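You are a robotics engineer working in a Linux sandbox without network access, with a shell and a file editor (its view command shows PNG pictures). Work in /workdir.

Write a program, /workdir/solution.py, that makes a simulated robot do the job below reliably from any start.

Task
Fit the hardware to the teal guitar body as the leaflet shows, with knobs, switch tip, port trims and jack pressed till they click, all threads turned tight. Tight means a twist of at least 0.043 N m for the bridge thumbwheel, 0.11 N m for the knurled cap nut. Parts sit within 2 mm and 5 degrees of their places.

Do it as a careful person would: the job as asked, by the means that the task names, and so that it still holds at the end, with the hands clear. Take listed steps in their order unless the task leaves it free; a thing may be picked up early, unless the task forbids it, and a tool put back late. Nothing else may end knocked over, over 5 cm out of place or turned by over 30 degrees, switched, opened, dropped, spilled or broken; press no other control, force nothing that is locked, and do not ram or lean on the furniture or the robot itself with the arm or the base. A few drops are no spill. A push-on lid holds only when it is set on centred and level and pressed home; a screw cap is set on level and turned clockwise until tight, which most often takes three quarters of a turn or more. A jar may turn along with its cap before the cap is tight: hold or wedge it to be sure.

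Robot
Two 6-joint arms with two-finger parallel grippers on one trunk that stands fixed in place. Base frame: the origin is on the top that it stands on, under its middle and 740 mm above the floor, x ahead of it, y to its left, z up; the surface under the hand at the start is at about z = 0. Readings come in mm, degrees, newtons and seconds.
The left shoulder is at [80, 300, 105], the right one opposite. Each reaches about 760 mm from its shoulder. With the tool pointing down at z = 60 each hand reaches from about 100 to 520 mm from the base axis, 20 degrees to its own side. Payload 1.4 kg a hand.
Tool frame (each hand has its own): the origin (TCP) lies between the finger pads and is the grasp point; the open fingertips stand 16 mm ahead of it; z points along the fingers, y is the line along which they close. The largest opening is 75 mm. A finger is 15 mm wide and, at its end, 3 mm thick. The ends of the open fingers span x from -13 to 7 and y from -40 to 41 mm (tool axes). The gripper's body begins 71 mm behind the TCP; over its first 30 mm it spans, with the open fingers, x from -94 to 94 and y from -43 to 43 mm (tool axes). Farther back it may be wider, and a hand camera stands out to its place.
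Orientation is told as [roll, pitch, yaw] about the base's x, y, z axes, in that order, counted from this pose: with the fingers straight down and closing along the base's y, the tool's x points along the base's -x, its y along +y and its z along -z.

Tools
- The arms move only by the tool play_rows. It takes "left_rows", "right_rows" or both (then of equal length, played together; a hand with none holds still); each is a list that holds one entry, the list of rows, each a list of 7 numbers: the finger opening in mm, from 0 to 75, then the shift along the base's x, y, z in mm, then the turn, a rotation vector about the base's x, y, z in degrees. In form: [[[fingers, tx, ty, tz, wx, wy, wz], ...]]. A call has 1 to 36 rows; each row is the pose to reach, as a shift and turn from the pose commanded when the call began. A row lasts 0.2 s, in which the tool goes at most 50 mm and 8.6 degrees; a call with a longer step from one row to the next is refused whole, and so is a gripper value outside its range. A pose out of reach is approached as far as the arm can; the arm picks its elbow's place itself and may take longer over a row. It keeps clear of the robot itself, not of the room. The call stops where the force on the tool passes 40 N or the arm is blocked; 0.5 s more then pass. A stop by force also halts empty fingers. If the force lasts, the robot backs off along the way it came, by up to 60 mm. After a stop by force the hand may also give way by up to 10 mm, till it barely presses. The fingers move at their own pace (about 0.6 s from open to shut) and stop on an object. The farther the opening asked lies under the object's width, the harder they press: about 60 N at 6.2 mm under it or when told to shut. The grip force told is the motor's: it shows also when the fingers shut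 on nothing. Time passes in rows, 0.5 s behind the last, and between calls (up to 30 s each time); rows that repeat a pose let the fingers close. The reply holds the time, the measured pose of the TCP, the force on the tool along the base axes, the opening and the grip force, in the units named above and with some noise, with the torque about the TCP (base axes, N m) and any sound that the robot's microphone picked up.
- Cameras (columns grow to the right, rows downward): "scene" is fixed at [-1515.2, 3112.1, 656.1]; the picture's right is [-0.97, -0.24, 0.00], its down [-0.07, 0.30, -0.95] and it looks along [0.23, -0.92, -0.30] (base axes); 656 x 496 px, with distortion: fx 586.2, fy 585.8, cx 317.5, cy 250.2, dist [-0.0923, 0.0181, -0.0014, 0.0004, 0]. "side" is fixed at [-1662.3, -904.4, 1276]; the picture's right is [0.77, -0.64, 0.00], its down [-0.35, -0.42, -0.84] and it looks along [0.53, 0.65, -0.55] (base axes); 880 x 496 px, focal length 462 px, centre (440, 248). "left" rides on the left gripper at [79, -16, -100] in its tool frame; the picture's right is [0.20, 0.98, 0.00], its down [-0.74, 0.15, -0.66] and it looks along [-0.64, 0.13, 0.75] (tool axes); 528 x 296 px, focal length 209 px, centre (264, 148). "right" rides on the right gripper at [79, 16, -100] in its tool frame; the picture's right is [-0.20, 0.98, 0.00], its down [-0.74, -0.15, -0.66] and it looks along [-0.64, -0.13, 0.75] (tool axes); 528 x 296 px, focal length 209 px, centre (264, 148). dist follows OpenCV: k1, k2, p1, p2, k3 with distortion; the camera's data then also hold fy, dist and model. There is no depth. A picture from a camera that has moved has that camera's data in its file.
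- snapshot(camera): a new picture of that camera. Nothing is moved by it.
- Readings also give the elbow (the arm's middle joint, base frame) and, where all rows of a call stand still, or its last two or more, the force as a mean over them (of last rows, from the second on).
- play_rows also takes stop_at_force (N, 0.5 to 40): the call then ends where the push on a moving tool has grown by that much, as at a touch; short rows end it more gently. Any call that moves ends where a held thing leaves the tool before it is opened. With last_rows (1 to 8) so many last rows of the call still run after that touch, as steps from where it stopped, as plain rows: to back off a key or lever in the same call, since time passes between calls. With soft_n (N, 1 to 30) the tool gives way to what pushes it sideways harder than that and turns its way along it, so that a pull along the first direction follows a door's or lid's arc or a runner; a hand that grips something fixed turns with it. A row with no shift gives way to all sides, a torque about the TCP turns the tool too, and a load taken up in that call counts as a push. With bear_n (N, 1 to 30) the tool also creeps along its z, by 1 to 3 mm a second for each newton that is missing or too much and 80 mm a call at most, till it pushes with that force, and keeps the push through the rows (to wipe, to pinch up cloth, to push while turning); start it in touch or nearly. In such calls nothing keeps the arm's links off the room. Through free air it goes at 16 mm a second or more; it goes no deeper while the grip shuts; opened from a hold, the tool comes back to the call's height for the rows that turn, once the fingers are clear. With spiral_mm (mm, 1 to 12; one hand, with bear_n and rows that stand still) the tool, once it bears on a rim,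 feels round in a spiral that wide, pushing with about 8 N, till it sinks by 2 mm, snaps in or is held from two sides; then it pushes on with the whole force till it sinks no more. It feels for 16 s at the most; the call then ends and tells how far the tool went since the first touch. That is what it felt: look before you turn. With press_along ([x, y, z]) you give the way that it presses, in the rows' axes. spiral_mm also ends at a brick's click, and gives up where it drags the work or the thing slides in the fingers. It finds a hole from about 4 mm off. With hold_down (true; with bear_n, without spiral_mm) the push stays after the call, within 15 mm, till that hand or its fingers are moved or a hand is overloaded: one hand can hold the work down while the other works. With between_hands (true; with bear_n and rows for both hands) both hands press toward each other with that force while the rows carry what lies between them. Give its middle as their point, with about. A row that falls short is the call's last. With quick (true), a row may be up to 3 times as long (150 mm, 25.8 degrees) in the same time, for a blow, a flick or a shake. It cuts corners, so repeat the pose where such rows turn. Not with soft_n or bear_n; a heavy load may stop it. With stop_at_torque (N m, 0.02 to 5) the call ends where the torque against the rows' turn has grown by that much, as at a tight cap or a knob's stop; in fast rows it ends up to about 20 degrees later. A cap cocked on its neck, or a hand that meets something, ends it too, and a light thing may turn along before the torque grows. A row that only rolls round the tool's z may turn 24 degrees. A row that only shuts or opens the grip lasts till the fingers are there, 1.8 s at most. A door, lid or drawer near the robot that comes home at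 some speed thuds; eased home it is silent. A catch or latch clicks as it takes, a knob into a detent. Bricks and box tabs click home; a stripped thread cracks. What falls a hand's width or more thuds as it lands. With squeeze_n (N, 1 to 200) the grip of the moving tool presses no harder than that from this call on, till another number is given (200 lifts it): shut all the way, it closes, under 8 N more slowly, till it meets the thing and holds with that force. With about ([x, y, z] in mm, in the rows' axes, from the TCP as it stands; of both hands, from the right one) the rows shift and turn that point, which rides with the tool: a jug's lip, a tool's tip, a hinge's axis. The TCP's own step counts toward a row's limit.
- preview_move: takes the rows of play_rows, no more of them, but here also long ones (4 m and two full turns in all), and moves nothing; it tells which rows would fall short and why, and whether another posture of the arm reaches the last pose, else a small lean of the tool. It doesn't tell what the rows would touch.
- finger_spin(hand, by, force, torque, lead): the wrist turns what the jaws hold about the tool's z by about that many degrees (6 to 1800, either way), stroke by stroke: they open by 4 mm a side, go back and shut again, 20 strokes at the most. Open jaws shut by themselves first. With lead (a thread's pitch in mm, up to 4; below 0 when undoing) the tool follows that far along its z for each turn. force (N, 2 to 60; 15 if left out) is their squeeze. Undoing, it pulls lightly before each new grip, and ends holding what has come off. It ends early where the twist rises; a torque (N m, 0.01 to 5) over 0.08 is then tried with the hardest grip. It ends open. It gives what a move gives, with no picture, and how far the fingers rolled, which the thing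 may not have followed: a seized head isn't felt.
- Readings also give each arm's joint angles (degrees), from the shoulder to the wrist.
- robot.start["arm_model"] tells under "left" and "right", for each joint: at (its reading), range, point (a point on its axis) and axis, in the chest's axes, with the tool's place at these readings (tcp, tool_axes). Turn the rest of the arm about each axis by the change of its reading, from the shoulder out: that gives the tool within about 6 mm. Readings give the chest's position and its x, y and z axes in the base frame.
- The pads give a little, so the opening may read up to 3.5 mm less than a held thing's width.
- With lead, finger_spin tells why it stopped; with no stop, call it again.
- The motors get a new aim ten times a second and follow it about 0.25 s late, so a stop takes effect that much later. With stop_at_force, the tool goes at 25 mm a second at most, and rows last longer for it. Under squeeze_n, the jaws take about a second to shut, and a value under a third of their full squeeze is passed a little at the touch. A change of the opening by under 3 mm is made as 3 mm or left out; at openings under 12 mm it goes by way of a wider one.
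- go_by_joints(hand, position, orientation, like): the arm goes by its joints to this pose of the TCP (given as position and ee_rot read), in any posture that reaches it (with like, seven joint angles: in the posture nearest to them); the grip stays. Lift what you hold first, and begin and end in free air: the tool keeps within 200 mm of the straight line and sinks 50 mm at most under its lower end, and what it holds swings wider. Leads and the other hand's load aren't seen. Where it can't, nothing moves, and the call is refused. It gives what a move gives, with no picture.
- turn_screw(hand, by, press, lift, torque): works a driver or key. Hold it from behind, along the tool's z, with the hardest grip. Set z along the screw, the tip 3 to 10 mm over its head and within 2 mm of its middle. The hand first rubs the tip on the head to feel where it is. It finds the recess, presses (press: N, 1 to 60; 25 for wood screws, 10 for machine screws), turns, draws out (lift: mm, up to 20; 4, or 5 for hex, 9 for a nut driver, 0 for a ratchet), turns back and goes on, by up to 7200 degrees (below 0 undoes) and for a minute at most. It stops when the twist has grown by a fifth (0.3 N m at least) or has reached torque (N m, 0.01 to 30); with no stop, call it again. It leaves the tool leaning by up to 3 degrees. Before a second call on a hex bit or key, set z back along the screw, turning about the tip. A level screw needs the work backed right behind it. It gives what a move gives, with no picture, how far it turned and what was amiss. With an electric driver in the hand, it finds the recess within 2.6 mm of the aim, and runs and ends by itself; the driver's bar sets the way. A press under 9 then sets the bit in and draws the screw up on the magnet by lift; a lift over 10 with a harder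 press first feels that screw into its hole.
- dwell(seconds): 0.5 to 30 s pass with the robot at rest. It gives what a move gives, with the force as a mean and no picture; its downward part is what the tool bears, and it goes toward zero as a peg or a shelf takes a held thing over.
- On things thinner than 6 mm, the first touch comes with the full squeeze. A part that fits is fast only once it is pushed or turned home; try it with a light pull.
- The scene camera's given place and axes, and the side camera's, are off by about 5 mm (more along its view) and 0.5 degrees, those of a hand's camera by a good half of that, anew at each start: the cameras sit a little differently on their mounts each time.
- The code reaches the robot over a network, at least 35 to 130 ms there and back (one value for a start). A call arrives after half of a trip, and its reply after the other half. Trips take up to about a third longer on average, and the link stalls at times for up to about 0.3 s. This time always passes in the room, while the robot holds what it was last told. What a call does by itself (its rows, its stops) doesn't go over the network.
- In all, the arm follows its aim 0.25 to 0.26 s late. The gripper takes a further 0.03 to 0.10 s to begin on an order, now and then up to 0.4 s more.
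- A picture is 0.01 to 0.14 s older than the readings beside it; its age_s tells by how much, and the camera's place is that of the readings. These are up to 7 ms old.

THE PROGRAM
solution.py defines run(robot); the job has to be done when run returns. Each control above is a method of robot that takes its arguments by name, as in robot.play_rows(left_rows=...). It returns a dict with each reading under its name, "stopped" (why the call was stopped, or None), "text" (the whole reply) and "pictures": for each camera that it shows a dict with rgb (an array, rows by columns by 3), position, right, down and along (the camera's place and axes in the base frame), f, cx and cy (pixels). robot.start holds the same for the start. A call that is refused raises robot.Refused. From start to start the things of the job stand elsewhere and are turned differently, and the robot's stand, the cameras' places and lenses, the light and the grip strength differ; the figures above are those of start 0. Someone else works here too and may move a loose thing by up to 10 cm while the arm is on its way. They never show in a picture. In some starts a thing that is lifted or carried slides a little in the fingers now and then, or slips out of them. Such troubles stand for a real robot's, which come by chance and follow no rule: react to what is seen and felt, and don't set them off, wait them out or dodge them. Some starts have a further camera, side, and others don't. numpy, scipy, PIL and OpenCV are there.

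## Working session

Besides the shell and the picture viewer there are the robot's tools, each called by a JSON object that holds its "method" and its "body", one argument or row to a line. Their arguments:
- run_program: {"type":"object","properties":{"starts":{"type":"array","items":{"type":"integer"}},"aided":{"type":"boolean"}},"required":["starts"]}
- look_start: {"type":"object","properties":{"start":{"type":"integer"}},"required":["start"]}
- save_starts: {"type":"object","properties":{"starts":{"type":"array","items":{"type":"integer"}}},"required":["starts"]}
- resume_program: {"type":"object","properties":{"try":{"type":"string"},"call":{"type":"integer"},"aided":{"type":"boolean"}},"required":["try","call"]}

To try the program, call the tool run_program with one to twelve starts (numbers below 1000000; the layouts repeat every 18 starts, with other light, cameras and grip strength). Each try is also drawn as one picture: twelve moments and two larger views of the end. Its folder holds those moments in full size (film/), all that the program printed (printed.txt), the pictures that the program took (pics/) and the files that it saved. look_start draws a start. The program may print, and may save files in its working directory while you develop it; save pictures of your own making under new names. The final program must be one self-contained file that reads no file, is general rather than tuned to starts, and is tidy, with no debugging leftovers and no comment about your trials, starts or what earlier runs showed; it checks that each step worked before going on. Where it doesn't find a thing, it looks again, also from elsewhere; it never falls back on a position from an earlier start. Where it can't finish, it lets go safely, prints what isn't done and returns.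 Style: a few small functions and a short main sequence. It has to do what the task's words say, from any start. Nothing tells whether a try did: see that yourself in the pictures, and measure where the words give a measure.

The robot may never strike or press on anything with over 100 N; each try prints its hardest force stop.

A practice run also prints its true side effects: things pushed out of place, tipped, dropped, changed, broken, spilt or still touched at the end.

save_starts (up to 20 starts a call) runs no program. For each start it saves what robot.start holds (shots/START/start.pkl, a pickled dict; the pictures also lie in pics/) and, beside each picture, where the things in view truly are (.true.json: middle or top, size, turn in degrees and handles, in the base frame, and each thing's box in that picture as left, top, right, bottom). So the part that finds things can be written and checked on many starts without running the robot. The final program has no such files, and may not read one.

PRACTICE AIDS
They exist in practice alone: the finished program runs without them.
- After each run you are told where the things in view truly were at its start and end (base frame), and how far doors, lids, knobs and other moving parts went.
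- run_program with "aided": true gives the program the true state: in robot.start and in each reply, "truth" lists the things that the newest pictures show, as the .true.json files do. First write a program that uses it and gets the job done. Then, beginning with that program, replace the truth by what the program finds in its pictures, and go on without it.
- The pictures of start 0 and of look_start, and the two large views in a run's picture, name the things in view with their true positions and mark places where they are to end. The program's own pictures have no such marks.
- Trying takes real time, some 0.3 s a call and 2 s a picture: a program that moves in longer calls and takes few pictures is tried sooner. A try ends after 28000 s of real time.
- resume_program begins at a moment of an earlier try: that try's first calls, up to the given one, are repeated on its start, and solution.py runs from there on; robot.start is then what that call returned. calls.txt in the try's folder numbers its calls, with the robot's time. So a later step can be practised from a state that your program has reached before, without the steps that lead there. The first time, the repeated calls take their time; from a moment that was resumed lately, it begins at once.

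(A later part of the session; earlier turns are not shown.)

```bash
cd /workdir; for s in 118 119; do echo "== $s"; grep -E " (DROP|HUNT|TRUTH|PRINT|PLAN|BORE|put down|CHECKPOINT|SHOVE|PROBE|TRY|new switch)" runs/033_start$s/log.txt | cut -c1-150 | head -42; done; paste -d'\n' tmp/h_old.txt tmp/h_new.txt | awk 'NR%2{a=$0;next}{ if (a ~ /XX/ || $0 ~ /XX/) {print "o " a; print "n " $0}}'; wc -l tmp/h_*.txt; tail -n 3 tmp/h_new.txt
```

```text
== 118
80 PLAN control panel right 2.67 True 0.00 0.00 [181.7 -3.61 -0.11] 19 0.00 0.00
101 PROBE control panel -0.85 [0.32 0.37 -0.87] [4.64 -0.03 17.2 0.23 -0.25 0.20] [2.40 1.40 11.7]
118 TRY control panel 0 [0.00 0.00] [-0.84 -0.17 0.95 0.21 0.35 0.23] 18.0 [1.70 1.80 8.20]
122 CHECKPOINT control panel real 183 cpu 23
122 PLAN switch tip right 69.4 True 20.0 20.0 [356.8 -745.7 20.0] 23 0.00 0.00
134 DROP switch tip way [-106.5 -211.3 -11.1] [250.2 -496.9 26.8] 32.4
137 PRINT Mishap: injected slip.
139 new switch tip [241.1 -507.7] 160.2 0.41
149 HUNT switch tip 5 0.61 [248.8 -509.7 4.90] 90.0 90.0 False
149 TRUTH after switch tip (((235.0 -510.0 5.00) 90 -99.0))
149 PLAN switch tip right 163.7 True 34.0 56.0 [248.8 -509.7 4.90] 23 90.0 0.00
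171 PROBE switch tip -0.32 [0.18 0.33 -0.93] [3.03 -1.08 8.68 1.05 -0.36 -0.65] [0.80 0.50 2.90]
182 TRY switch tip 0 [0.00 0.00] [0.40 0.41 7.90 0.82 -0.62 -0.46] 8.99 [-1.40 -0.30 3.30]
193 TRY switch tip 1 [-0.40 -0.36] [0.47 0.28 7.25 1.16 0.01 -0.24] 8.99 [-2.20 -0.80 4.90]
204 TRY switch tip 2 [-0.62 -0.50] [0.36 0.30 7.09 0.99 -0.54 -0.41] 8.99 [-0.20 0.50 3.70]
217 TRY switch tip 3 [-0.95 -0.77] [0.42 0.44 6.96 1.07 -0.19 -0.35] 8.99 [0.60 -0.60 3.50]
230 TRY switch tip 4 [-1.12 -0.92] [0.35 0.27 7.63 1.14 -0.73 -0.15] 8.99 [1.00 3.30 2.30]
237 TRY switch tip 5 [-1.24 -1.02] [0.26 0.39 8.39 0.97 -0.28 -0.39] 8.99 [0.60 0.30 3.80]
249 PROBE switch tip 0.06 [0.18 0.33 -0.93] [3.18 -0.90 9.06 1.21 -0.29 -0.51] [-0.90 1.10 2.40]
262 TRY switch tip 6 [-1.35 -1.13] [-0.39 -1.57 9.01 0.90 -0.70 -0.64] 9.00 [1.00 0.20 3.50]
274 TRY switch tip 7 [-1.35 -0.97] [0.28 0.20 9.22 0.91 -0.72 -0.22] 9.00 [0.90 -0.60 2.20]
284 TRY switch tip 8 [-1.62 -1.18] [-0.26 -0.38 9.26 1.16 -0.48 -0.42] 9.00 [1.20 1.70 3.20]
294 TRY switch tip 9 [-1.80 -0.99] [-2.22 -0.14 9.18 0.49 -0.21 -0.81] 9.00 [0.80 1.40 3.10]
307 TRY switch tip 10 [-1.67 -1.01] [0.30 0.09 7.59 1.14 -0.25 0.30] 9.00 [-0.20 -0.60 3.20]
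318 TRY switch tip 11 [-1.75 -1.05] [-1.34 -0.53 9.22 0.86 -0.39 -0.38] 9.00 [0.40 -1.00 3.00]
331 PROBE switch tip -0.05 [0.18 0.33 -0.93] [0.49 0.09 8.95 1.36 -0.05 -0.16] [-2.90 -1.10 5.10]
339 TRY switch tip 12 [-1.70 -1.00] [0.29 0.14 7.47 1.05 -0.07 0.48] 9.00 [-0.50 -1.10 3.60]
350 TRY switch tip 13 [-1.77 -1.04] [-1.38 0.42 9.19 1.45 -0.31 -0.54] 9.00 [-0.60 0.50 3.60]
363 TRY switch tip 14 [-1.58 -1.27] [0.21 0.29 8.49 1.18 -0.57 -0.80] 9.00 [1.20 0.20 2.60]
373 TRY switch tip 15 [-1.63 -1.32] [0.05 -0.13 9.35 1.04 -0.42 -0.29] 9.00 [0.00 0.10 1.50]
384 TRY switch tip 16 [-1.86 -1.49] [-1.52 0.44 9.19 1.52 -0.18 -0.32] 9.00 [-0.80 -1.50 2.90]
394 TRY switch tip 17 [-1.82 -1.55] [0.15 0.13 9.25 1.51 -0.76 -0.32] 9.00 [1.30 2.30 1.80]
394 PRINT Mishap: the switch tip did not go in.
404 put down [283.4 -499.7 4.90] 90.0 [-0.90 -0.50 5.70]
405 PLAN switch tip right 152.3 True 39.0 51.0 [284.2 -498.8 4.90] 23 90.0 0.01
426 PROBE switch tip 0.03 [0.13 0.28 -0.95] [3.95 -0.25 9.03 1.57 -0.76 -0.02] [0.30 0.60 4.00]
438 TRY switch tip 0 [0.00 0.00] [0.34 0.50 7.30 0.10 -0.45 -0.29] 9.00 [-0.20 -0.10 3.50]
449 TRY switch tip 1 [-0.37 -0.40] [0.30 0.35 6.92 0.96 -0.63 -0.99] 9.00 [-0.70 0.60 4.30]
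460 TRY switch tip 2 [-0.53 -0.57] [0.35 0.18 7.34 0.74 -0.07 0.19] 9.00 [0.10 -0.20 4.10]
468 TRY switch tip 3 [-0.86 -0.82] [0.36 0.22 7.02 1.02 -0.27 0.22] 9.00 [-2.20 -1.20 3.50]
477 TRY switch tip 4 [-1.01 -0.92] [0.32 0.30 7.17 0.75 -0.31 0.08] 9.00 [-0.40 -2.00 3.70]
487 TRY switch tip 5 [-1.14 -1.02] [-1.31 -0.70 8.91 0.77 -0.12 -0.58] 9.00 [0.50 -0.60 3.50]
== 119
83 PLAN control panel right 111.4 True 34.0 34.0 [378.0 168.5 -0.09] 19 0.00 0.00
105 PROBE control panel -1.05 [0.53 0.67 -0.52] [4.77 0.64 17.0 0.07 -0.20 -0.12] [-1.80 -1.70 9.90]
119 TRY control panel 0 [0.00 0.00] [1.01 1.64 9.01 5.98 -2.87 0.10] 17.9 [-2.00 -4.70 13.6]
140 PROBE control panel -1.29 [0.50 0.61 -0.61] [3.60 -0.71 16.7 0.17 -0.23 0.20] [-0.80 -1.00 11.4]
155 TRY control panel 1 [0.00 0.00] [1.14 1.23 8.52 5.84 -3.02 0.19] 17.9 [-3.10 -2.60 15.5]
174 PROBE control panel -1.35 [0.48 0.53 -0.70] [3.41 0.04 16.7 0.13 -0.28 -0.07] [-3.70 -0.90 12.3]
189 TRY control panel 2 [0.00 0.00] [-0.26 -0.85 0.85 -0.26 -0.02 0.08] 17.9 [0.40 -1.30 9.20]
193 CHECKPOINT control panel real 294 cpu 28
193 PLAN switch tip right 77.9 True 28.0 28.0 [428.3 -704.0 20.0] 23 0.00 0.00
207 DROP switch tip way [-67.5 467.8 -13.1] [287.6 179.8 24.8] 23.8
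210 PRINT Mishap: injected slip.
212 new switch tip [302.1 181.5] 19.0 0.40
228 HUNT switch tip 8 0.55 [294.5 176.1 4.90] 90.0 90.0 False
228 TRUTH after switch tip (((300.0 180.0 5.00) 90 -68.0))
228 PLAN switch tip left 205.8 False 0.00 0.00 [294.5 176.1 4.90] 23 90.0 90.0
245 put down [278.2 260.3 4.90] 90.0 [0.80 -0.70 -1.10]
246 PLAN switch tip right 145.8 True 39.0 51.0 [278.2 260.5 4.90] 23 90.0 0.00
271 PROBE switch tip -0.49 [0.11 0.29 -0.95] [3.05 -1.45 8.51 0.88 -0.26 -0.23] [-1.10 0.00 2.40]
282 TRY switch tip 0 [0.00 0.00] [0.37 0.15 9.14 0.74 -0.37 -0.40] 8.98 [-2.20 -2.00 4.40]
293 TRY switch tip 1 [-0.38 -0.23] [0.21 -0.09 8.12 0.92 -0.27 -0.42] 8.98 [-1.00 -2.00 3.30]
301 TRY switch tip 2 [-0.72 -0.40] [0.39 0.18 7.34 1.02 -0.36 -0.08] 8.98 [-3.30 -2.80 6.20]
313 TRY switch tip 3 [-0.92 -0.52] [0.19 0.04 6.79 1.35 -0.78 -0.75] 8.98 [-2.40 1.00 3.80]
327 TRY switch tip 4 [-1.24 -0.74] [0.03 -0.03 6.72 1.20 -0.88 -0.65] 8.98 [-1.20 -1.10 5.00]
336 TRY switch tip 5 [-1.34 -0.81] [-0.08 -0.09 6.69 0.94 -0.46 -0.04] 8.98 [-2.50 -2.00 5.90]
345 PROBE switch tip -0.11 [0.11 0.28 -0.95] [2.47 -0.22 8.89 0.73 -0.20 -0.08] [-0.70 -1.20 4.10]
358 TRY switch tip 6 [-1.59 -0.99] [-0.52 -0.46 7.10 1.01 -0.64 -0.29] 9.00 [-0.60 -0.60 2.80]
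369 TRY switch tip 7 [0.00 0.56] [0.51 0.32 8.97 1.03 -0.49 -0.32] 9.00 [-3.70 -2.90 6.00]
383 TRY switch tip 8 [-1.75 -0.74] [0.35 0.29 6.79 1.00 -0.91 -0.43] 9.00 [-3.40 -4.00 7.20]
394 TRY switch tip 9 [-1.86 -0.81] [-0.06 0.32 6.54 0.80 -0.50 -0.44] 9.00 [-0.90 -1.30 4.20]
418 TRY switch tip 10 [0.00 0.00] [0.45 -0.07 8.74 0.94 -0.75 -0.93] 9.00 [-0.90 -0.90 2.80]
425 TRY switch tip 11 [-0.42 -0.11] [-0.07 -0.24 8.46 0.87 -0.14 -0.13] 9.00 [-3.60 -3.20 5.70]
439 PROBE switch tip -0.40 [0.12 0.29 -0.95] [2.90 -1.81 8.60 0.91 -0.54 -0.66] [-0.90 -1.50 2.80]
450 TRY switch tip 12 [-0.19 0.49] [0.62 1.48 9.11 0.92 -0.62 -0.35] 8.99 [-1.10 -0.40 3.50]
460 TRY switch tip 13 [-0.53 0.06] [1.72 2.41 9.26 1.10 -0.77 -0.44] 8.99 [-1.50 -2.90 2.90]
470 TRY switch tip 14 [-0.86 -0.31] [-0.65 -0.83 8.50 0.83 -0.20 -0.57] 8.99 [-3.10 -2.20 5.70]
479 TRY switch tip 15 [-0.58 0.01] [-0.34 1.35 9.02 1.20 -0.16 -0.31] 8.99 [-0.10 -1.30 4.20]
491 TRY switch tip 16 [-0.52 -0.13] [0.30 1.20 9.07 1.34 -0.82 -0.57] 8.99 [-1.40 -2.20 4.80]
503 TRY switch tip 17 [-0.75 -0.39] [0.69 0.15 8.94 1.04 -0.81 -0.32] 8.99 [-1.40 -3.00 3.30]
503 PRINT Mishap: the switch tip did not go in.
513 put down [248.3 -465.8 4.90] 90.0 [-0.40 -0.10 0.30]
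514 PLAN switch tip right 145.8 True 39.0 51.0 [249.8 -463.7 4.90] 23 90.0 0.01
538 PROBE switch tip -1.35 [0.12 0.29 -0.95] [3.61 -0.84 7.65 0.95 -0.66 -0.55] [-0.90 -1.20 3.00]
o 73 173 silver pi z34 T53 | 7 ['XX[-5, 24, 18] t128 r90 m0.39'] 1.3s
n 73 173 silver pi z34 T53 | 7 ['XX[-1, -15, -23] t180 r180 m0.35'] 1.5s
o 76 344 control p z54 T74 | 7 ['XX[-2, -13, 1] t71 r71 m0.20'] 3.3s
n 76 344 control p z54 T74 | 7 ['XX[21, -25, 5] t77 r71 m0.29'] 15.7s
o 78 246 tailpiece z59 T30 | 6 ['XX[-94, -78, -8] t104 r90 m0.15'] 2.3s
n 78 246 tailpiece z59 T30 | 6 ['XX[-97, -82, 0] t67 r90 m0.16'] 1.5s
o 79 370 pickup ri z25 T28 | 2 ['XX[-41, 27, 17] t0 r0 m0.04'] 2.5s
n 79 370 pickup ri z25 T28 | 2 ['XX[35, 13, 16] t6 r0 m0.06'] 0.7s
o 79 479 tailpiece z57 T0 | 7 ['XX[24, -125, -10] t90 r90 m0.16'] 3.3s
n 79 479 tailpiece z57 T0 | 7 ['XX[36, -188, -48] t90 r90 m0.25'] 1.6s
o 79 956 jack z28 T7 | 5 ['XX[122, -68, 20] t81 r80 m0.24'] 2.9s
n 79 956 jack z28 T7 | 5 ['[3, -9, 9] t87 r80 m0.30'] 1.4s
o 77 706 control p z47 T24 | 7 ['XX[24, 8, -29] t0 r0 m0.30'] 5.9s
n 
   75 tmp/h_new.txt
  107 tmp/h_old.txt
  182 total
80 1086 small por z46 T0 | 3 ['[0, -1, -1] t0 r0 m0.77'] 1.0s
74 90 black pic z50 T0 | 3 ['[2, -1, 0] t0 r0 m0.70'] 1.5s
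74 160 silver pi z19 T90 | 3 ['[4, 0, 0] t90 r90 m0.57'] 1.6s
```

```bash
cd /workdir; wc -l src/*.py; cat build.py; ps aux | grep python | head; wc -l tmp/h_new.txt
```

```text
   144 src/p1_geo.py
   214 src/p2_shapes.py
   255 src/p3_vision.py
   145 src/p4_gauge.py
   405 src/p5_scene.py
   288 src/p6_arm.py
   174 src/p7_cell.py
   247 src/p8a_plan.py
   589 src/p8b_skills.py
    37 src/p9_main.py
  2498 total
"""build.py final | dev [extra.py] [run:call]"""
import sys,glob,os
parts=sorted(glob.glob('/workdir/src/p*.py'))
src=''.join(open(f).read() for f in parts)
if sys.argv[1]=='final':
    src=''.join(l for l in src.splitlines(True) if not l.rstrip().endswith('# dev'))
else:
    res='RESUME_FILE, RESUME_CALL = None, 0\n'
    for a in sys.argv[2:]:
        if a.endswith('.py'): src+='\n\n'+open(a).read()
        else:
            r,c=a.split(':'); f=glob.glob(f'/workdir/runs/{r}*/ck{int(c):04d}.pkl')[0]
            import base64,zlib
            res='import base64, zlib\nRESUME_FILE, RESUME_CALL = zlib.decompress(base64.b85decode(%r)), %d\n'%(base64.b85encode(zlib.compress(open(f,'rb').read(),9)),int(c))
    src+='\n'+res+open('/workdir/dev/wrap.py').read()
compile(src,'solution.py','exec')
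open('/workdir/solution.py','w').write(src); print(len(src.splitlines()),'lines',len(src),'bytes')
agent    15528  0.0  0.0   4320  2628 ?        S    20:59   0:00 grep python
79 tmp/h_new.txt
```

```bash
cd /workdir; cat src/p8b_skills.py
```

```text
# ------------------------------------------------------------------------------------ looking closely

def see_load(arm, view):
    """Learns from a picture how the part sits in the fingers; once that was felt, only a clear slip counts."""
    model, frame = [(arm.load.kind.shape, arm.part)], arm.tool @ flat(z=10)
    firm = (0.01,) * 6 if arm.load.felt else (1.5, 0.4, 0.15, 0.3, 0.3, 0.5)
    match = fit(view, model, frame, firm, (3, 2, 1.5, 1.5))
    note('load', arm.load.felt, match.support, match.count, twist(inv(frame) @ match.move @ frame))  # dev
    slides = 0.3, [flat(z=-drop) for drop in (0, 4)]
    swings = 6, [frame @ pose(turn=(0, angle, 0)) @ inv(frame) for angle in (0, 8, -8)]
    for swing, starts in (slides, swings) if arm.load.kind.radius > 12 else (slides,):
        slip = max((fit(view, model, frame, (3, 0.4, 3, swing / 8, swing, swing / 8), (6, 4, 3, 2, 1.5), start)
                    for start in starts), key=lambda slip: slip.support)
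        shown = norm(np.subtract(*[view.project(carry(found.move @ arm.part, arm.load.kind.points)) for found in (slip, match)]))
        if slip.support > max(1.15 * match.support + 0.04, 0.4) and shown.mean() > 1.2:
            note('SLIP', match.support, slip.support, twist(inv(frame) @ slip.move @ frame))  # dev
            match, arm.load.felt = slip, False
    if match.support > 0.3:
        arm.load.hold = inv(arm.tool) @ match.move @ arm.part


def locate(cell, view, thing):
    """Finds how a mounted part lies in the play of its seat."""
    over = [other for other in cell.scene.group(thing.place) if other.kind is not BODY and other.pose[2, 3] > thing.pose[2, 3] + 1]
    match = fit(view.behind(model_of(over)), model_of([thing]), thing.pose, (0.7, 0.7, 0.01, 0.01, 0.01, 0.7), (3, 2, 1.5, 1.5))
    note('locate', thing.kind.name, match.support, match.count, step_to(thing.pose, match.move @ thing.pose))  # dev
    if match.support > 0.35 and match.count > 40:
        thing.offset = inv(thing.place.pose) @ match.move @ thing.pose


def focus(cell, arm, thing, point):
    """Looks closely at a thing; from then on the arm's poses near a point count from what the picture shows."""
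    for again in (False, True):
        view = cell.look(arm)[0] if again else arm.view()
        own = cell.scene.without(view, thing.place)
        if arm.load:
            see_load(arm, view)
            own = own.behind([(arm.load.kind.shape, arm.part)])
        spread = (1.5, 1.5, 1, 0.2, 0.2, 0.3) if thing.rest is None else (3, 3, 0.4, 0.12, 0.12, 1)
        match = fit(own, model_of(cell.scene.group(thing.place)), flat(*point), spread, (5, 3, 2, 1.5))
        note('focus', match.support, match.count, step_to(flat(*point), match.move @ flat(*point)))  # dev
        if match.support > 0.35:
            arm.correction = inv(match.move) @ arm.correction
            own.camera = view.camera = arm.camera
            dump(cell, arm, view)  # dev
            return own
    cell.scene.remove([thing] if thing.rest else [])
    raise Trouble(f'the {thing.kind.name} is not where it was')


# ------------------------------------------------------------------------------------ handling

SQUEEZE = 60


def approach(cell, arm, thing, stance, gap):
    """Brings the empty hand to just above a thing, and gives two views of it; stance is the tool's pose in the thing's frame."""
    def above(height):
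        return arm.gauge.frames(arm.above(arm.gauge.joints_for(thing.pose @ stance), height))[-1, 0]

    arm.opening, planned = gap, thing.pose
    top = carry(planned, thing.kind.points)[:, 2].max() + 5 - carry(planned @ stance, finger_points(0))[:, 2].min()
    cell.travel(arm, arm.gauge.joints_for(above(top + 38))[0])
    view, seen = cell.look(arm)
    if thing.rest and not (thing.place in seen and thing in cell.scene.things):
        cell.scene.remove(cell.scene.group(thing.place))
        raise Trouble(f'the {thing.kind.name} is gone')
    if norm(step_to(planned, thing.pose)[:3]) > 14:
        raise Trouble(f'the {thing.kind.name} was moved')
    joints = arm.gauge.joints_for(thing.pose @ stance)
    if thing.rest and min(arm.clearances(cell.terrain(arm, thing), joints, gap - 4)[:2]) < -2.5:
        arm.shunned.append(joints[0])
        raise Trouble(f'something is in the way of the {thing.kind.name}')
    arm.check(arm.reach(above(top)))
    close_view = focus(cell, arm, thing, thing.pose[:3, 3])
    arm.settle(above(top), 1.3)
    return view, close_view


def shows_relief(view, kind, level):
    """Whether the top of a bar or pickup shows the relief of its upper side."""
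    relief = 0
    for x in (9.5, -9.5) if kind in (BLACK, SILVER) else (0,):
        lines = grid((x - 2, x, x + 2), np.linspace(-0.68, 0.68, 60) * kind.radius, [kind.height - 1])
        pixels = view.project(carry(level, lines)).reshape(3, 60, 2)
        profile = np.where(view.shows(pixels).all(0), sample(view.colour, pixels)[..., 0].mean(0), np.nan)
        relief = np.nanmax([relief, *abs(profile[4:] - 2 * profile[2:-2] + profile[:-4])])
    note('RELIEF', kind.name, relief)  # dev
    return relief > 0.2


def shows_bore(view, kind, level):
    """Whether the top of a round part is much darker in its middle than around that."""
    middle, around = (np.median(view.at(view.colour, view.project(carry(level, drum(0, 0, radius, [kind.height], None).points)))[:, 0])
                      for radius in (1, 5))
    note('BORE', kind.name, around - middle)  # dev
    return around - middle > 0.35


def check_side_up(thing, views):
    """Some fallen parts have much the same outline either way up."""
    kind, level = thing.kind, thing.pose @ inv(thing.rest.pose)
    upright = not shows_bore(views[-1], kind, level) if kind is NUT else any(shows_relief(view, kind, level) for view in views)
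    right, wrong = [UPRIGHTS[kind], FLIPPED[kind]][::1 if upright else -1]
    if thing.rest is wrong:
        thing.offset, thing.rest, thing.upset = inv(thing.place.pose) @ level @ right.pose, right, True
        raise Trouble(f'the {kind.name} lies the other way up')


def grasp(arm, kind, width):
    arm.grip(0, squeeze_n=SQUEEZE)
    note('gripped', arm.gap, width, arm.force)  # dev
    if not width - 4 < arm.gap < width + 1.5:
        raise Trouble(f'the fingers did not close well on the {kind.name}')


def pick(cell, plan):
    arm, thing, stance, load = plan.arm, plan.thing, plan.stance, plan.load
    views = approach(cell, arm, thing, stance, plan.gap)
    if thing.kind in cell.fallen and thing.kind in FLIPPED:
        check_side_up(thing, views)
    arm.check(arm.reach(thing.pose @ stance, 5))
    arm.settle(thing.pose @ stance, 1, 2)
    note('at grasp', step_to(arm.tool, thing.pose @ stance))  # dev
    hold = inv(arm.tool) @ thing.pose @ stance @ load.hold
    hold[1, 3] = load.hold[1, 3]
    cell.scene.remove([thing])
    grasp(arm, thing.kind, load.width)
    cell.scene.take(thing)
    arm.load = Load(load.rest, hold, load.width)
    arm.lift(45)


def release(arm, by=9):
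    load, arm.load = arm.load, None
    arm.grip(opened(load.width, by), squeeze_n=200)


def put_down(cell, arm, target):
    """Puts the held part on the bench; where it is not to lie level there, it is let topple and the hand draws back."""
    rest, tool = UPRIGHTS[arm.load.kind] if tilt_of(target) < 6 else arm.load.rest, target @ inv(arm.load.hold)
    cell.travel(arm, arm.above(arm.gauge.joints_for(tool), 40))
    see_load(arm, cell.look(arm)[0])
    if tilt_of(target @ inv(rest.pose)) < 12:
        arm.check(arm.reach(flat(z=4) @ target @ inv(arm.load.hold)))
        arm.rise(arm.push(14) - 1)
        level = arm.part @ inv(rest.pose)
        cell.scene.things += things_at(rest, flat(*level[:2, 3], 0, yaw_of(level)))
        release(arm)
    else:
        arm.check(arm.reach(flat(z=2) @ tool, 8))
        release(arm, 75)
        with suppress(Trouble):
            arm.reach(flat(z=8) @ tool @ flat(z=-45), 8)
    note('put down', target[:3, 3], tilt_of(target), arm.force)  # dev
    arm.lift(50)


def free_hand(cell, arm):
    """After a mishap: puts aside what the hand still holds, and takes it up and away."""
    if arm.load and arm.gap < arm.load.width - 4:
        arm.load = None
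    elif not arm.load and arm.opening == 0 and arm.gap > 3:
        arm.grip(opened(arm.gap, 9), squeeze_n=200)
    for _ in range(3):
        with suppress(Trouble):
            if arm not in cell.parked and min(arm.clearances(cell.terrain(arm), arm.joints, arm.gap)[:2]) < 25:
                arm.lift(35)
            if arm.load:
                put_down(cell, arm, plan_aside(cell, arm))
            return
    if arm.load:
        release(arm)


def recover(cell, trouble):
    """Frees the hands after a mishap, and notes a part that has slipped out."""
    print(f'Mishap: {trouble}.')
    for arm in cell.arms:
        load = arm.load
        free_hand(cell, arm)
        if load and cell.scene.lacking(load.kind):
            cell.fallen.add(load.kind)


def shove(cell, thing):
    """Pushes a part that the fingers cannot get around into the open."""
    arm, tool, shift = plan_shove(cell, thing)
    stance = inv(thing.pose) @ tool
    approach(cell, arm, thing, stance, 0)
    arm.check(arm.reach(thing.pose @ stance, 5))
    cell.scene.remove([thing])
    for share in (1, 0.9):
        arm.check(arm.reach(pose(share * shift) @ thing.pose @ stance, 5))
    arm.lift(50)


def sweep_out(cell, arm, thing, target):
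    """Slides the held ring in beside a thing, sweeps that along with it and puts the ring aside."""
    def tool_at(along, inward):
        return pose(thing.pose[:3, 3] + along * push + inward * run_up) @ offset @ inv(arm.load.hold)

    offset, signs = pose(-thing.pose[:3, 3]) @ target, np.sign(carry(inv(target), thing.pose[:3, 3]))
    push, run_up = SWEEP * signs[0] * target[:3, 0], RUN_UP * signs[1] * target[:3, 1]
    cell.travel(arm, arm.above(arm.gauge.joints_for(tool_at(0, 0)), 30))
    cell.look(arm)
    for height in (10, 0):
        with suppress(Trouble):   # the ring may hide the thing
            focus(cell, arm, thing, thing.pose[:3, 3])
        arm.check(arm.reach(flat(z=height) @ tool_at(0, 0)))
    note('SWEEP', step_to(tool_at(0, 0), arm.tool), push)  # dev
    cell.scene.remove([thing])
    cell.scene.things += things_at(thing.rest, pose(0.95 * push) @ thing.pose)
    for along, inward in ((0, 1), (1, 1), (0.93, 0)):
        arm.check(arm.reach(tool_at(along, inward), 6))
    arm.lift(45)
    cell.look(arm)
    put_down(cell, arm, plan_aside(cell, arm))


def gather(cell):
    """Sweeps out the small parts that lie where no hand can go, while there still is a loose ring to do that with."""
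    mishaps = 0
    for _ in range(6):
        stranded = [thing for kind in (KNOB, SMALL_TRIM) for thing in cell.scene.loose(kind) if cost_to_take(cell, thing) >= NO_WAY]
        if not stranded or mishaps == 3:
            return
        try:
            cell.search(RING, cell.body.pose)
            plan = plan_sweep(cell, stranded[0])
            note('PLAN', 'pickup ring', plan.arm.name, plan.cost, plan.direct, 180 - tilt_of(plan.target @ inv(plan.load.hold)), plan.thing.pose[:2, 3], plan.target[:3, 3])  # dev
            pick(cell, plan)
            if plan.direct:
                sweep_out(cell, plan.arm, stranded[0], plan.target)
            else:
                put_down(cell, plan.arm, plan.target)
        except Trouble as trouble:
            mishaps += 1
            recover(cell, trouble)
            cell.look_around(stranded[0].pose, 130)


def inspect(cell, arm, thing):
    """Looks at a mounted part from where the hand is; tells whether it shows, and is down in its seat."""
    view = focus(cell, arm, cell.body, thing.pose[:3, 3])
    match = fit(view, model_of([thing]), thing.pose, (0.5, 0.5, 4, 4, 4, 0.7), (7, 5, 3, 2, 1.5))
    high = np.max(carry(match.move @ thing.pose, thing.kind.points)[:, 2] - carry(thing.pose, thing.kind.points)[:, 2])
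    note('INSPECT', thing.kind.name, match.support, match.count, high, step_to(thing.pose, match.move @ thing.pose))  # dev
    if high < 2.5:
        locate(cell, view, thing)
    return match.support > 0.42 and high < 3.5


def tap(cell, thing, most):
    """Presses on a mounted part with the shut fingers; gives the arm."""
    top = thing.pose @ flat(z=thing.kind.height)
    arm, tool = plan_tap(cell, top)
    stance = inv(thing.pose) @ flat(z=8) @ tool
    note('TAP', thing.kind.name, arm.name, 180 - tilt_of(tool))  # dev
    approach(cell, arm, thing, stance, 0)
    arm.settle(flat(z=3) @ thing.pose @ stance, 0.8, 2)
    arm.rise(arm.push(16) - 1)
    arm.press(top[:3, 3], most)
    arm.lift(30)
    return arm


# ------------------------------------------------------------------------------------ fitting

@dataclass(eq=False)
class Seat:
    """Where a part goes on its host, and by which sort of fitting.

    In mm above that, it meets the host at entry, is surely in below inside, and is let go at release.
    """
    kind: Kind
    host: 'Seat'
    offset: np.ndarray
    entry: float
    inside: float
    fitting: type
    release: float = 0


class Fitting:
    """The work on a part that only has to rest in its seat; offset is the seat as that part has to be turned."""
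    deepest = -np.inf

    def __init__(self, cell, arm, seat, host, offset):
        self.cell, self.arm, self.seat, self.host, self.offset = cell, arm, seat, host, offset
        self.rim, self.lag, self.tries, self.thing = seat.entry, 0, iter(range(18)), None
        self.clicks = cell.clicks

    @property
    def goal(self):
        return self.host.pose @ self.offset

    @property
    def height(self):
        return self.arm.part[2, 3] - self.goal[2, 3]

    @property
    def to_go(self):
        """The height of the part above its seat, counted from where the rim was felt."""
        return self.height - self.rim + self.seat.entry

    @property
    def clicked(self):
        return self.cell.clicks > self.clicks

    def tool_at(self, shift):
        return pose(shift) @ self.goal @ inv(self.arm.load.hold)

    def focus(self):
        view = focus(self.cell, self.arm, self.host, self.goal[:3, 3])
        if self.host.kind is not BODY:
            locate(self.cell, view, self.host)

    def arrive(self):
        arm = self.arm
        self.cell.travel(arm, arm.above(arm.gauge.joints_for(self.tool_at((0, 0, self.seat.entry))), 30))
        self.cell.look(arm)
        self.focus()

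    def lower(self, aside, start, floor):
        """Lines the part up at a height, by pictures, and lowers it lightly till it is held up."""
        for _ in range(2):
            self.arm.settle(self.tool_at((*aside, start)), 0.6, 2)
            self.focus()
            miss = step_to(self.arm.tool, self.tool_at((*aside, start)))
            note('line', miss)  # dev
            if norm(miss * (1, 1, 0.2, 0.5, 0.5, 0.7)) < 0.45:
                break
        else:
            self.arm.settle(self.tool_at((*aside, start)), 0.45, 1)
        self.lag = self.arm.push(self.height - floor)
        self.focus()

    def ease(self, height):
        """Takes the command back to this height above where the part is."""
        self.arm.rise(self.lag + height)
        self.lag = max(-height, 0)

    def feel_rim(self):
        """Rests the part beside its seat: the rim's height shows how far from the camera the part is."""
        arm, kind = self.arm, self.seat.kind
        across = (arm.tool[:2, 1] if kind.turns == ROUND else self.goal[:2, 0])
        self.lower(across / norm(across) * min(4.3, 0.62 * kind.points[:, 0].max()), self.seat.entry + 6, self.seat.entry - 6)
        error, ray = self.height - self.seat.entry, arm.part[:3, 3] - arm.camera[:3, 3]
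        ray /= norm(ray)
        note('PROBE', kind.name, error, ray, step_to(self.goal, arm.part), arm.force)  # dev
        if abs(error) < 5:
            arm.load.hold = inv(arm.tool) @ pose(-error * ray * ray[2] / (ray[2] ** 2 + 0.035)) @ arm.part
            self.rim = self.height
        arm.load.felt = True
        self.ease(self.seat.entry + 3 - self.height)

    def wiggle(self, size):
        """Rocks a part that hangs halfway in, under a light push, so that it slides off what holds it up."""
        self.ease(-1.8)
        before, phase = self.height, np.linspace(0, 2 * np.pi, 31)[1:]
        sway = size * np.c_[np.sin(5 * phase), np.sin(2 * phase), np.zeros(30)] @ self.goal[:3, :3].T
        self.arm.check(self.arm.play(np.c_[sway, np.zeros((30, 2)), 0.3 * size * np.sin(3 * phase)]))
        self.lag = self.arm.push(self.height - self.seat.release + 3, self.lag + self.height - before)
        self.focus()
        note('WIGGLE', size, before, self.height, step_to(self.goal, self.arm.part))  # dev

    def next_aim(self, misses):
        """Where the seat most likely is after the aims and tool poses that missed it, less how the hand strays."""
        spots = raised_to(grid(*[np.linspace(-3, 3, 25)] * 2), 0)
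        chances, stray = (1 + norm(spots / (0.6, 0.9, 1)) ** 2) ** -2.5, np.zeros(2)
        spots = carry(flat(yaw=yaw_of(self.arm.camera)), spots)[:, :2]
        for aim, tool in misses:
            landed = step_to(self.goal, self.goal @ tool @ self.arm.load.hold)[:2]
            chances *= 1 - 0.8 * np.exp(-(norm(spots - landed) / 0.7) ** 2)
            stray += (landed - aim).clip(-2, 2) / (len(misses) + 1)
        return spots[cv2.GaussianBlur(chances.reshape(25, 25), (0, 0), 1.6).argmax()] - stray

    def insert(self):
        """Feels the part into its seat: where it is held up, it is lifted and tried a little beside."""
        arm, seat, misses = self.arm, self.seat, []
        for count in self.tries:
            if count:
                self.ease(self.rim + 3 - self.height)
            if count % 6 == 0 or not arm.load.felt:
                misses *= arm.load.felt
                self.feel_rim()
            aim = self.next_aim(misses)
            self.lower(aim, self.rim + 3, seat.release - 3)
            misses.append((aim, inv(self.goal) @ arm.tool))
            note('TRY', seat.kind.name, count, aim, step_to(self.goal, arm.part), self.rim, arm.force)  # dev
            for size in (3, 5):
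                if seat.inside <= self.to_go < seat.entry - 2.3 and not self.clicked:
                    self.wiggle(size)
            if self.to_go < self.deepest:   # then the rim was mistaken
                self.rim, arm.load.felt = seat.entry + 3, False
            elif self.to_go < seat.inside or self.clicked:
                return
        raise Misfit(f'the {seat.kind.name} did not go in')

    def set_in(self):
        self.insert()
        self.ease(-1)

    def mount(self):
        """Notes the part as a thing on the body."""
        kind = self.seat.kind
        self.thing = Thing(kind, self.host.place, inv(self.host.place.pose) @ self.goal, None, seated(kind, self.goal))
        self.cell.scene.things.append(self.thing)
        self.cell.fitted[self.seat] = self

    def let_go(self):
        release(self.arm)
        self.mount()
        self.arm.lift(32)

    def secure(self):
        """Makes sure of the part once it is let go; tells whether that is confirmed."""
        if inspect(self.cell, self.arm, self.thing):
            return True
        self.cell.look_at(self.arm, near(self.thing.pose, 50))
        if not inspect(self.cell, self.arm, self.thing):
            self.arm = tap(self.cell, self.thing, 10)
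        return inspect(self.cell, self.arm, self.thing)


class PushFit(Fitting):
    """A part that clicks home: it is pressed in the grip where the fingers have room for that, else with their tips."""

    def set_in(self):
        super().set_in()
        while not (self.seat.release or self.clicked):
            self.arm.press(self.arm.part[:3, 3], 22)
            self.lag = 0
            self.focus()
            note('PRESSED', self.to_go, self.clicked)  # dev
            if self.clicked or self.to_go < 3.5:
                break
            super().set_in()

    def secure(self):
        for most in (27, 32):
            inspect(self.cell, self.arm, self.thing)
            if self.clicked:
                return True
            self.arm = tap(self.cell, self.thing, most)
        inspect(self.cell, self.arm, self.thing)
        return self.clicked


class Thread(Fitting):
    """A nut: so many turns take it down its thread of 1 mm pitch, and it is ended with this twist."""
    NUTS = {NUT: (6.2, 0.155), WHEEL: (3, 0.1)}
    turned = 0

    @property
    def deepest(self):
        return self.NUTS[self.seat.kind][0] - 1.6

    def set_in(self):
        """Sets the nut on and gives it a first turn, as far as the arm has room."""
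        self.insert()
        self.ease(-2)
        arm, axis = self.arm, flat(*self.goal[:3, 3])
        tools = np.array([axis @ flat(yaw=-angle) @ inv(axis) @ arm.tool for angle in range(0, 121, STRIDE)])
        joints = arm.gauge.joints_for(inv(arm.correction) @ tools)
        fingers, palm, _ = arm.clearances(self.cell.terrain(arm), joints, arm.load.width + 9, loaded=False)
        count = np.argmin(np.r_[(arm.gauge.room(joints) > 4) & (fingers > -1.5) & (palm > 5), False])
        if count > 2:
            arm.check(arm.pass_through(tools[1:count]))
            self.turned = (count - 1) * STRIDE / 360

    def secure(self):
        """Turns the nut down, stroke by stroke, till it resists twice in a row."""
        cell, thing, (turns, torque) = self.cell, self.thing, self.NUTS[self.seat.kind]
        arm, tools = plan_stroke(cell, thing)
        note('RANGE', arm.name, self.turned * 360, len(tools) * STRIDE, 180 - tilt_of(tools[0]))  # dev
        tools, width, reached, tight = inv(thing.pose) @ tools, thing.kind.grips[0].width, 0, 0
        approach(cell, arm, thing, flat(z=turns) @ tools[0], opened(width, 9))
        for _ in range(int(2 * turns * 360 / STRIDE / len(tools)) + 4):
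            stroke = flat(z=max(turns - self.turned, 0)) @ thing.pose @ tools
            if reached > 1:
                arm.check(arm.pass_through(flat(z=3) @ stroke[reached - 1::-1]))
            arm.settle(stroke[0], 0.9, 3)
            grasp(arm, thing.kind, width)
            free = arm.moment[2]
            stopped = arm.pass_through(stroke[1:], stop_at_torque=torque)['stopped']
            reached = np.argmin(norm(twist(inv(stroke) @ arm.tool)))
            self.turned += reached * STRIDE / 360
            tight = (tight + 1) * (self.turned > 0.7 * turns and bool(stopped or arm.moment[2] - free > torque))
            note('STROKE', self.turned * 360, free, arm.moment[2], arm.gap, arm.force, stopped, tight)  # dev
            arm.grip(opened(width, 9))
            if tight == 2:
                break
        arm.lift(32)
        inspect(cell, arm, thing)
        return tight == 2


def adopt(cell, seat, host):
    """Mounts a part that has fallen into its seat; tells whether there is one."""
    for thing in cell.scene.loose(seat.kind):
        miss = step_to(host.pose @ seat.offset, thing.pose)
        if norm(miss[:2]) < 3 and abs(miss[2]) < seat.inside + 2 and tilt_of(thing.pose) < 5:
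            cell.scene.remove([thing])
            seat.fitting(cell, min(cell.arms, key=lambda arm: arm in cell.parked), seat, host, seat.offset).mount()
    return seat in cell.fitted


def plan_fetch(cell, seat, host):
    """The next move of a part for a seat; an upset one goes first."""
    goals, loose = turned(flat(z=seat.release) @ host.pose @ seat.offset, seat.kind.turns), cell.scene.loose(seat.kind)
    plans = [plan_righting(cell, thing) for thing in loose if thing.upset] or [
        plan_move(cell, [thing for thing in loose if thing.rest is rest], goals, seat.entry - seat.release + 16)
        for rest in dict.fromkeys(thing.rest for thing in loose)]
    plan = min(plans, key=lambda plan: plan.cost)
    note('PLAN', seat.kind.name, plan.arm.name, plan.cost, plan.direct, 180 - tilt_of(plan.thing.pose @ plan.stance), 180 - tilt_of(plan.target @ inv(plan.load.hold)), plan.thing.pose[:3, 3], plan.gap, tilt_of(plan.thing.pose), tilt_of(plan.target))  # dev
    return plan


def carry_out(cell, plan, seat, host):
    """Makes a planned move; gives the pose near which the part then is."""
    if plan.cost >= NO_WAY:
        cell.look_around(plan.thing.pose, 130)
        if plan.thing in cell.scene.things and cost_to_take(cell, plan.thing) >= NO_WAY:
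            shove(cell, plan.thing)
        return plan.thing.pose
    offset = flat(z=-seat.release) @ inv(host.pose) @ plan.target   # before new looks refine the host's pose
    pick(cell, plan)
    if plan.direct:
        fitting = seat.fitting(cell, plan.arm, seat, host, offset)
        fitting.arrive()
        fitting.set_in()
        fitting.let_go()
    else:
        put_down(cell, plan.arm, plan.target)
    return plan.target


def bring(cell, seat):
    """Brings a part to its seat, trying again after a mishap."""
    host, last, patience = cell.fitted[seat.host].thing if seat.host else cell.body, cell.body.pose, 16
    while seat not in cell.fitted:
        if patience <= 0:
            raise Trouble(f'the {seat.kind.name} could not be fitted')
        cell.search(seat.kind, last, [inv(cell.body.pose) @ host.pose @ seat.offset])
        if not adopt(cell, seat, host):
            plan = plan_fetch(cell, seat, host)
            patience -= 1 if plan.cost < NO_WAY else 3
            try:
                last = carry_out(cell, plan, seat, host)
            except Trouble as trouble:
                last, patience = plan.arm.tool, patience - trouble.weight
                recover(cell, trouble)


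def make_fast(cell, fitting):
    for _ in range(3):
        try:
            return fitting.secure()
        except Trouble as trouble:
            recover(cell, trouble)
    return False


def strayed(cell, fitting):
    """Tells whether a part that was taken for mounted turns up outside its seat; it then counts as loose again."""
    seat = fitting.seat
    cell.scene.remove([fitting.thing])
    cell.hunt(seat.kind, fitting.goal, [inv(cell.body.pose) @ fitting.goal])
    if cell.scene.lacking(seat.kind):
        fitting.mount()
        return False
    del cell.fitted[seat]
    cell.fallen.add(seat.kind)
    return not adopt(cell, seat, fitting.host)


def fit_part(cell, seat):
    """Fits a part; tells whether it is confirmed to be fast."""
    for _ in range(3):
        bring(cell, seat)
        if make_fast(cell, cell.fitted[seat]):
            return True
        if not strayed(cell, cell.fitted[seat]):
            return False
    raise Trouble(f'the {seat.kind.name} does not stay in its seat')
```

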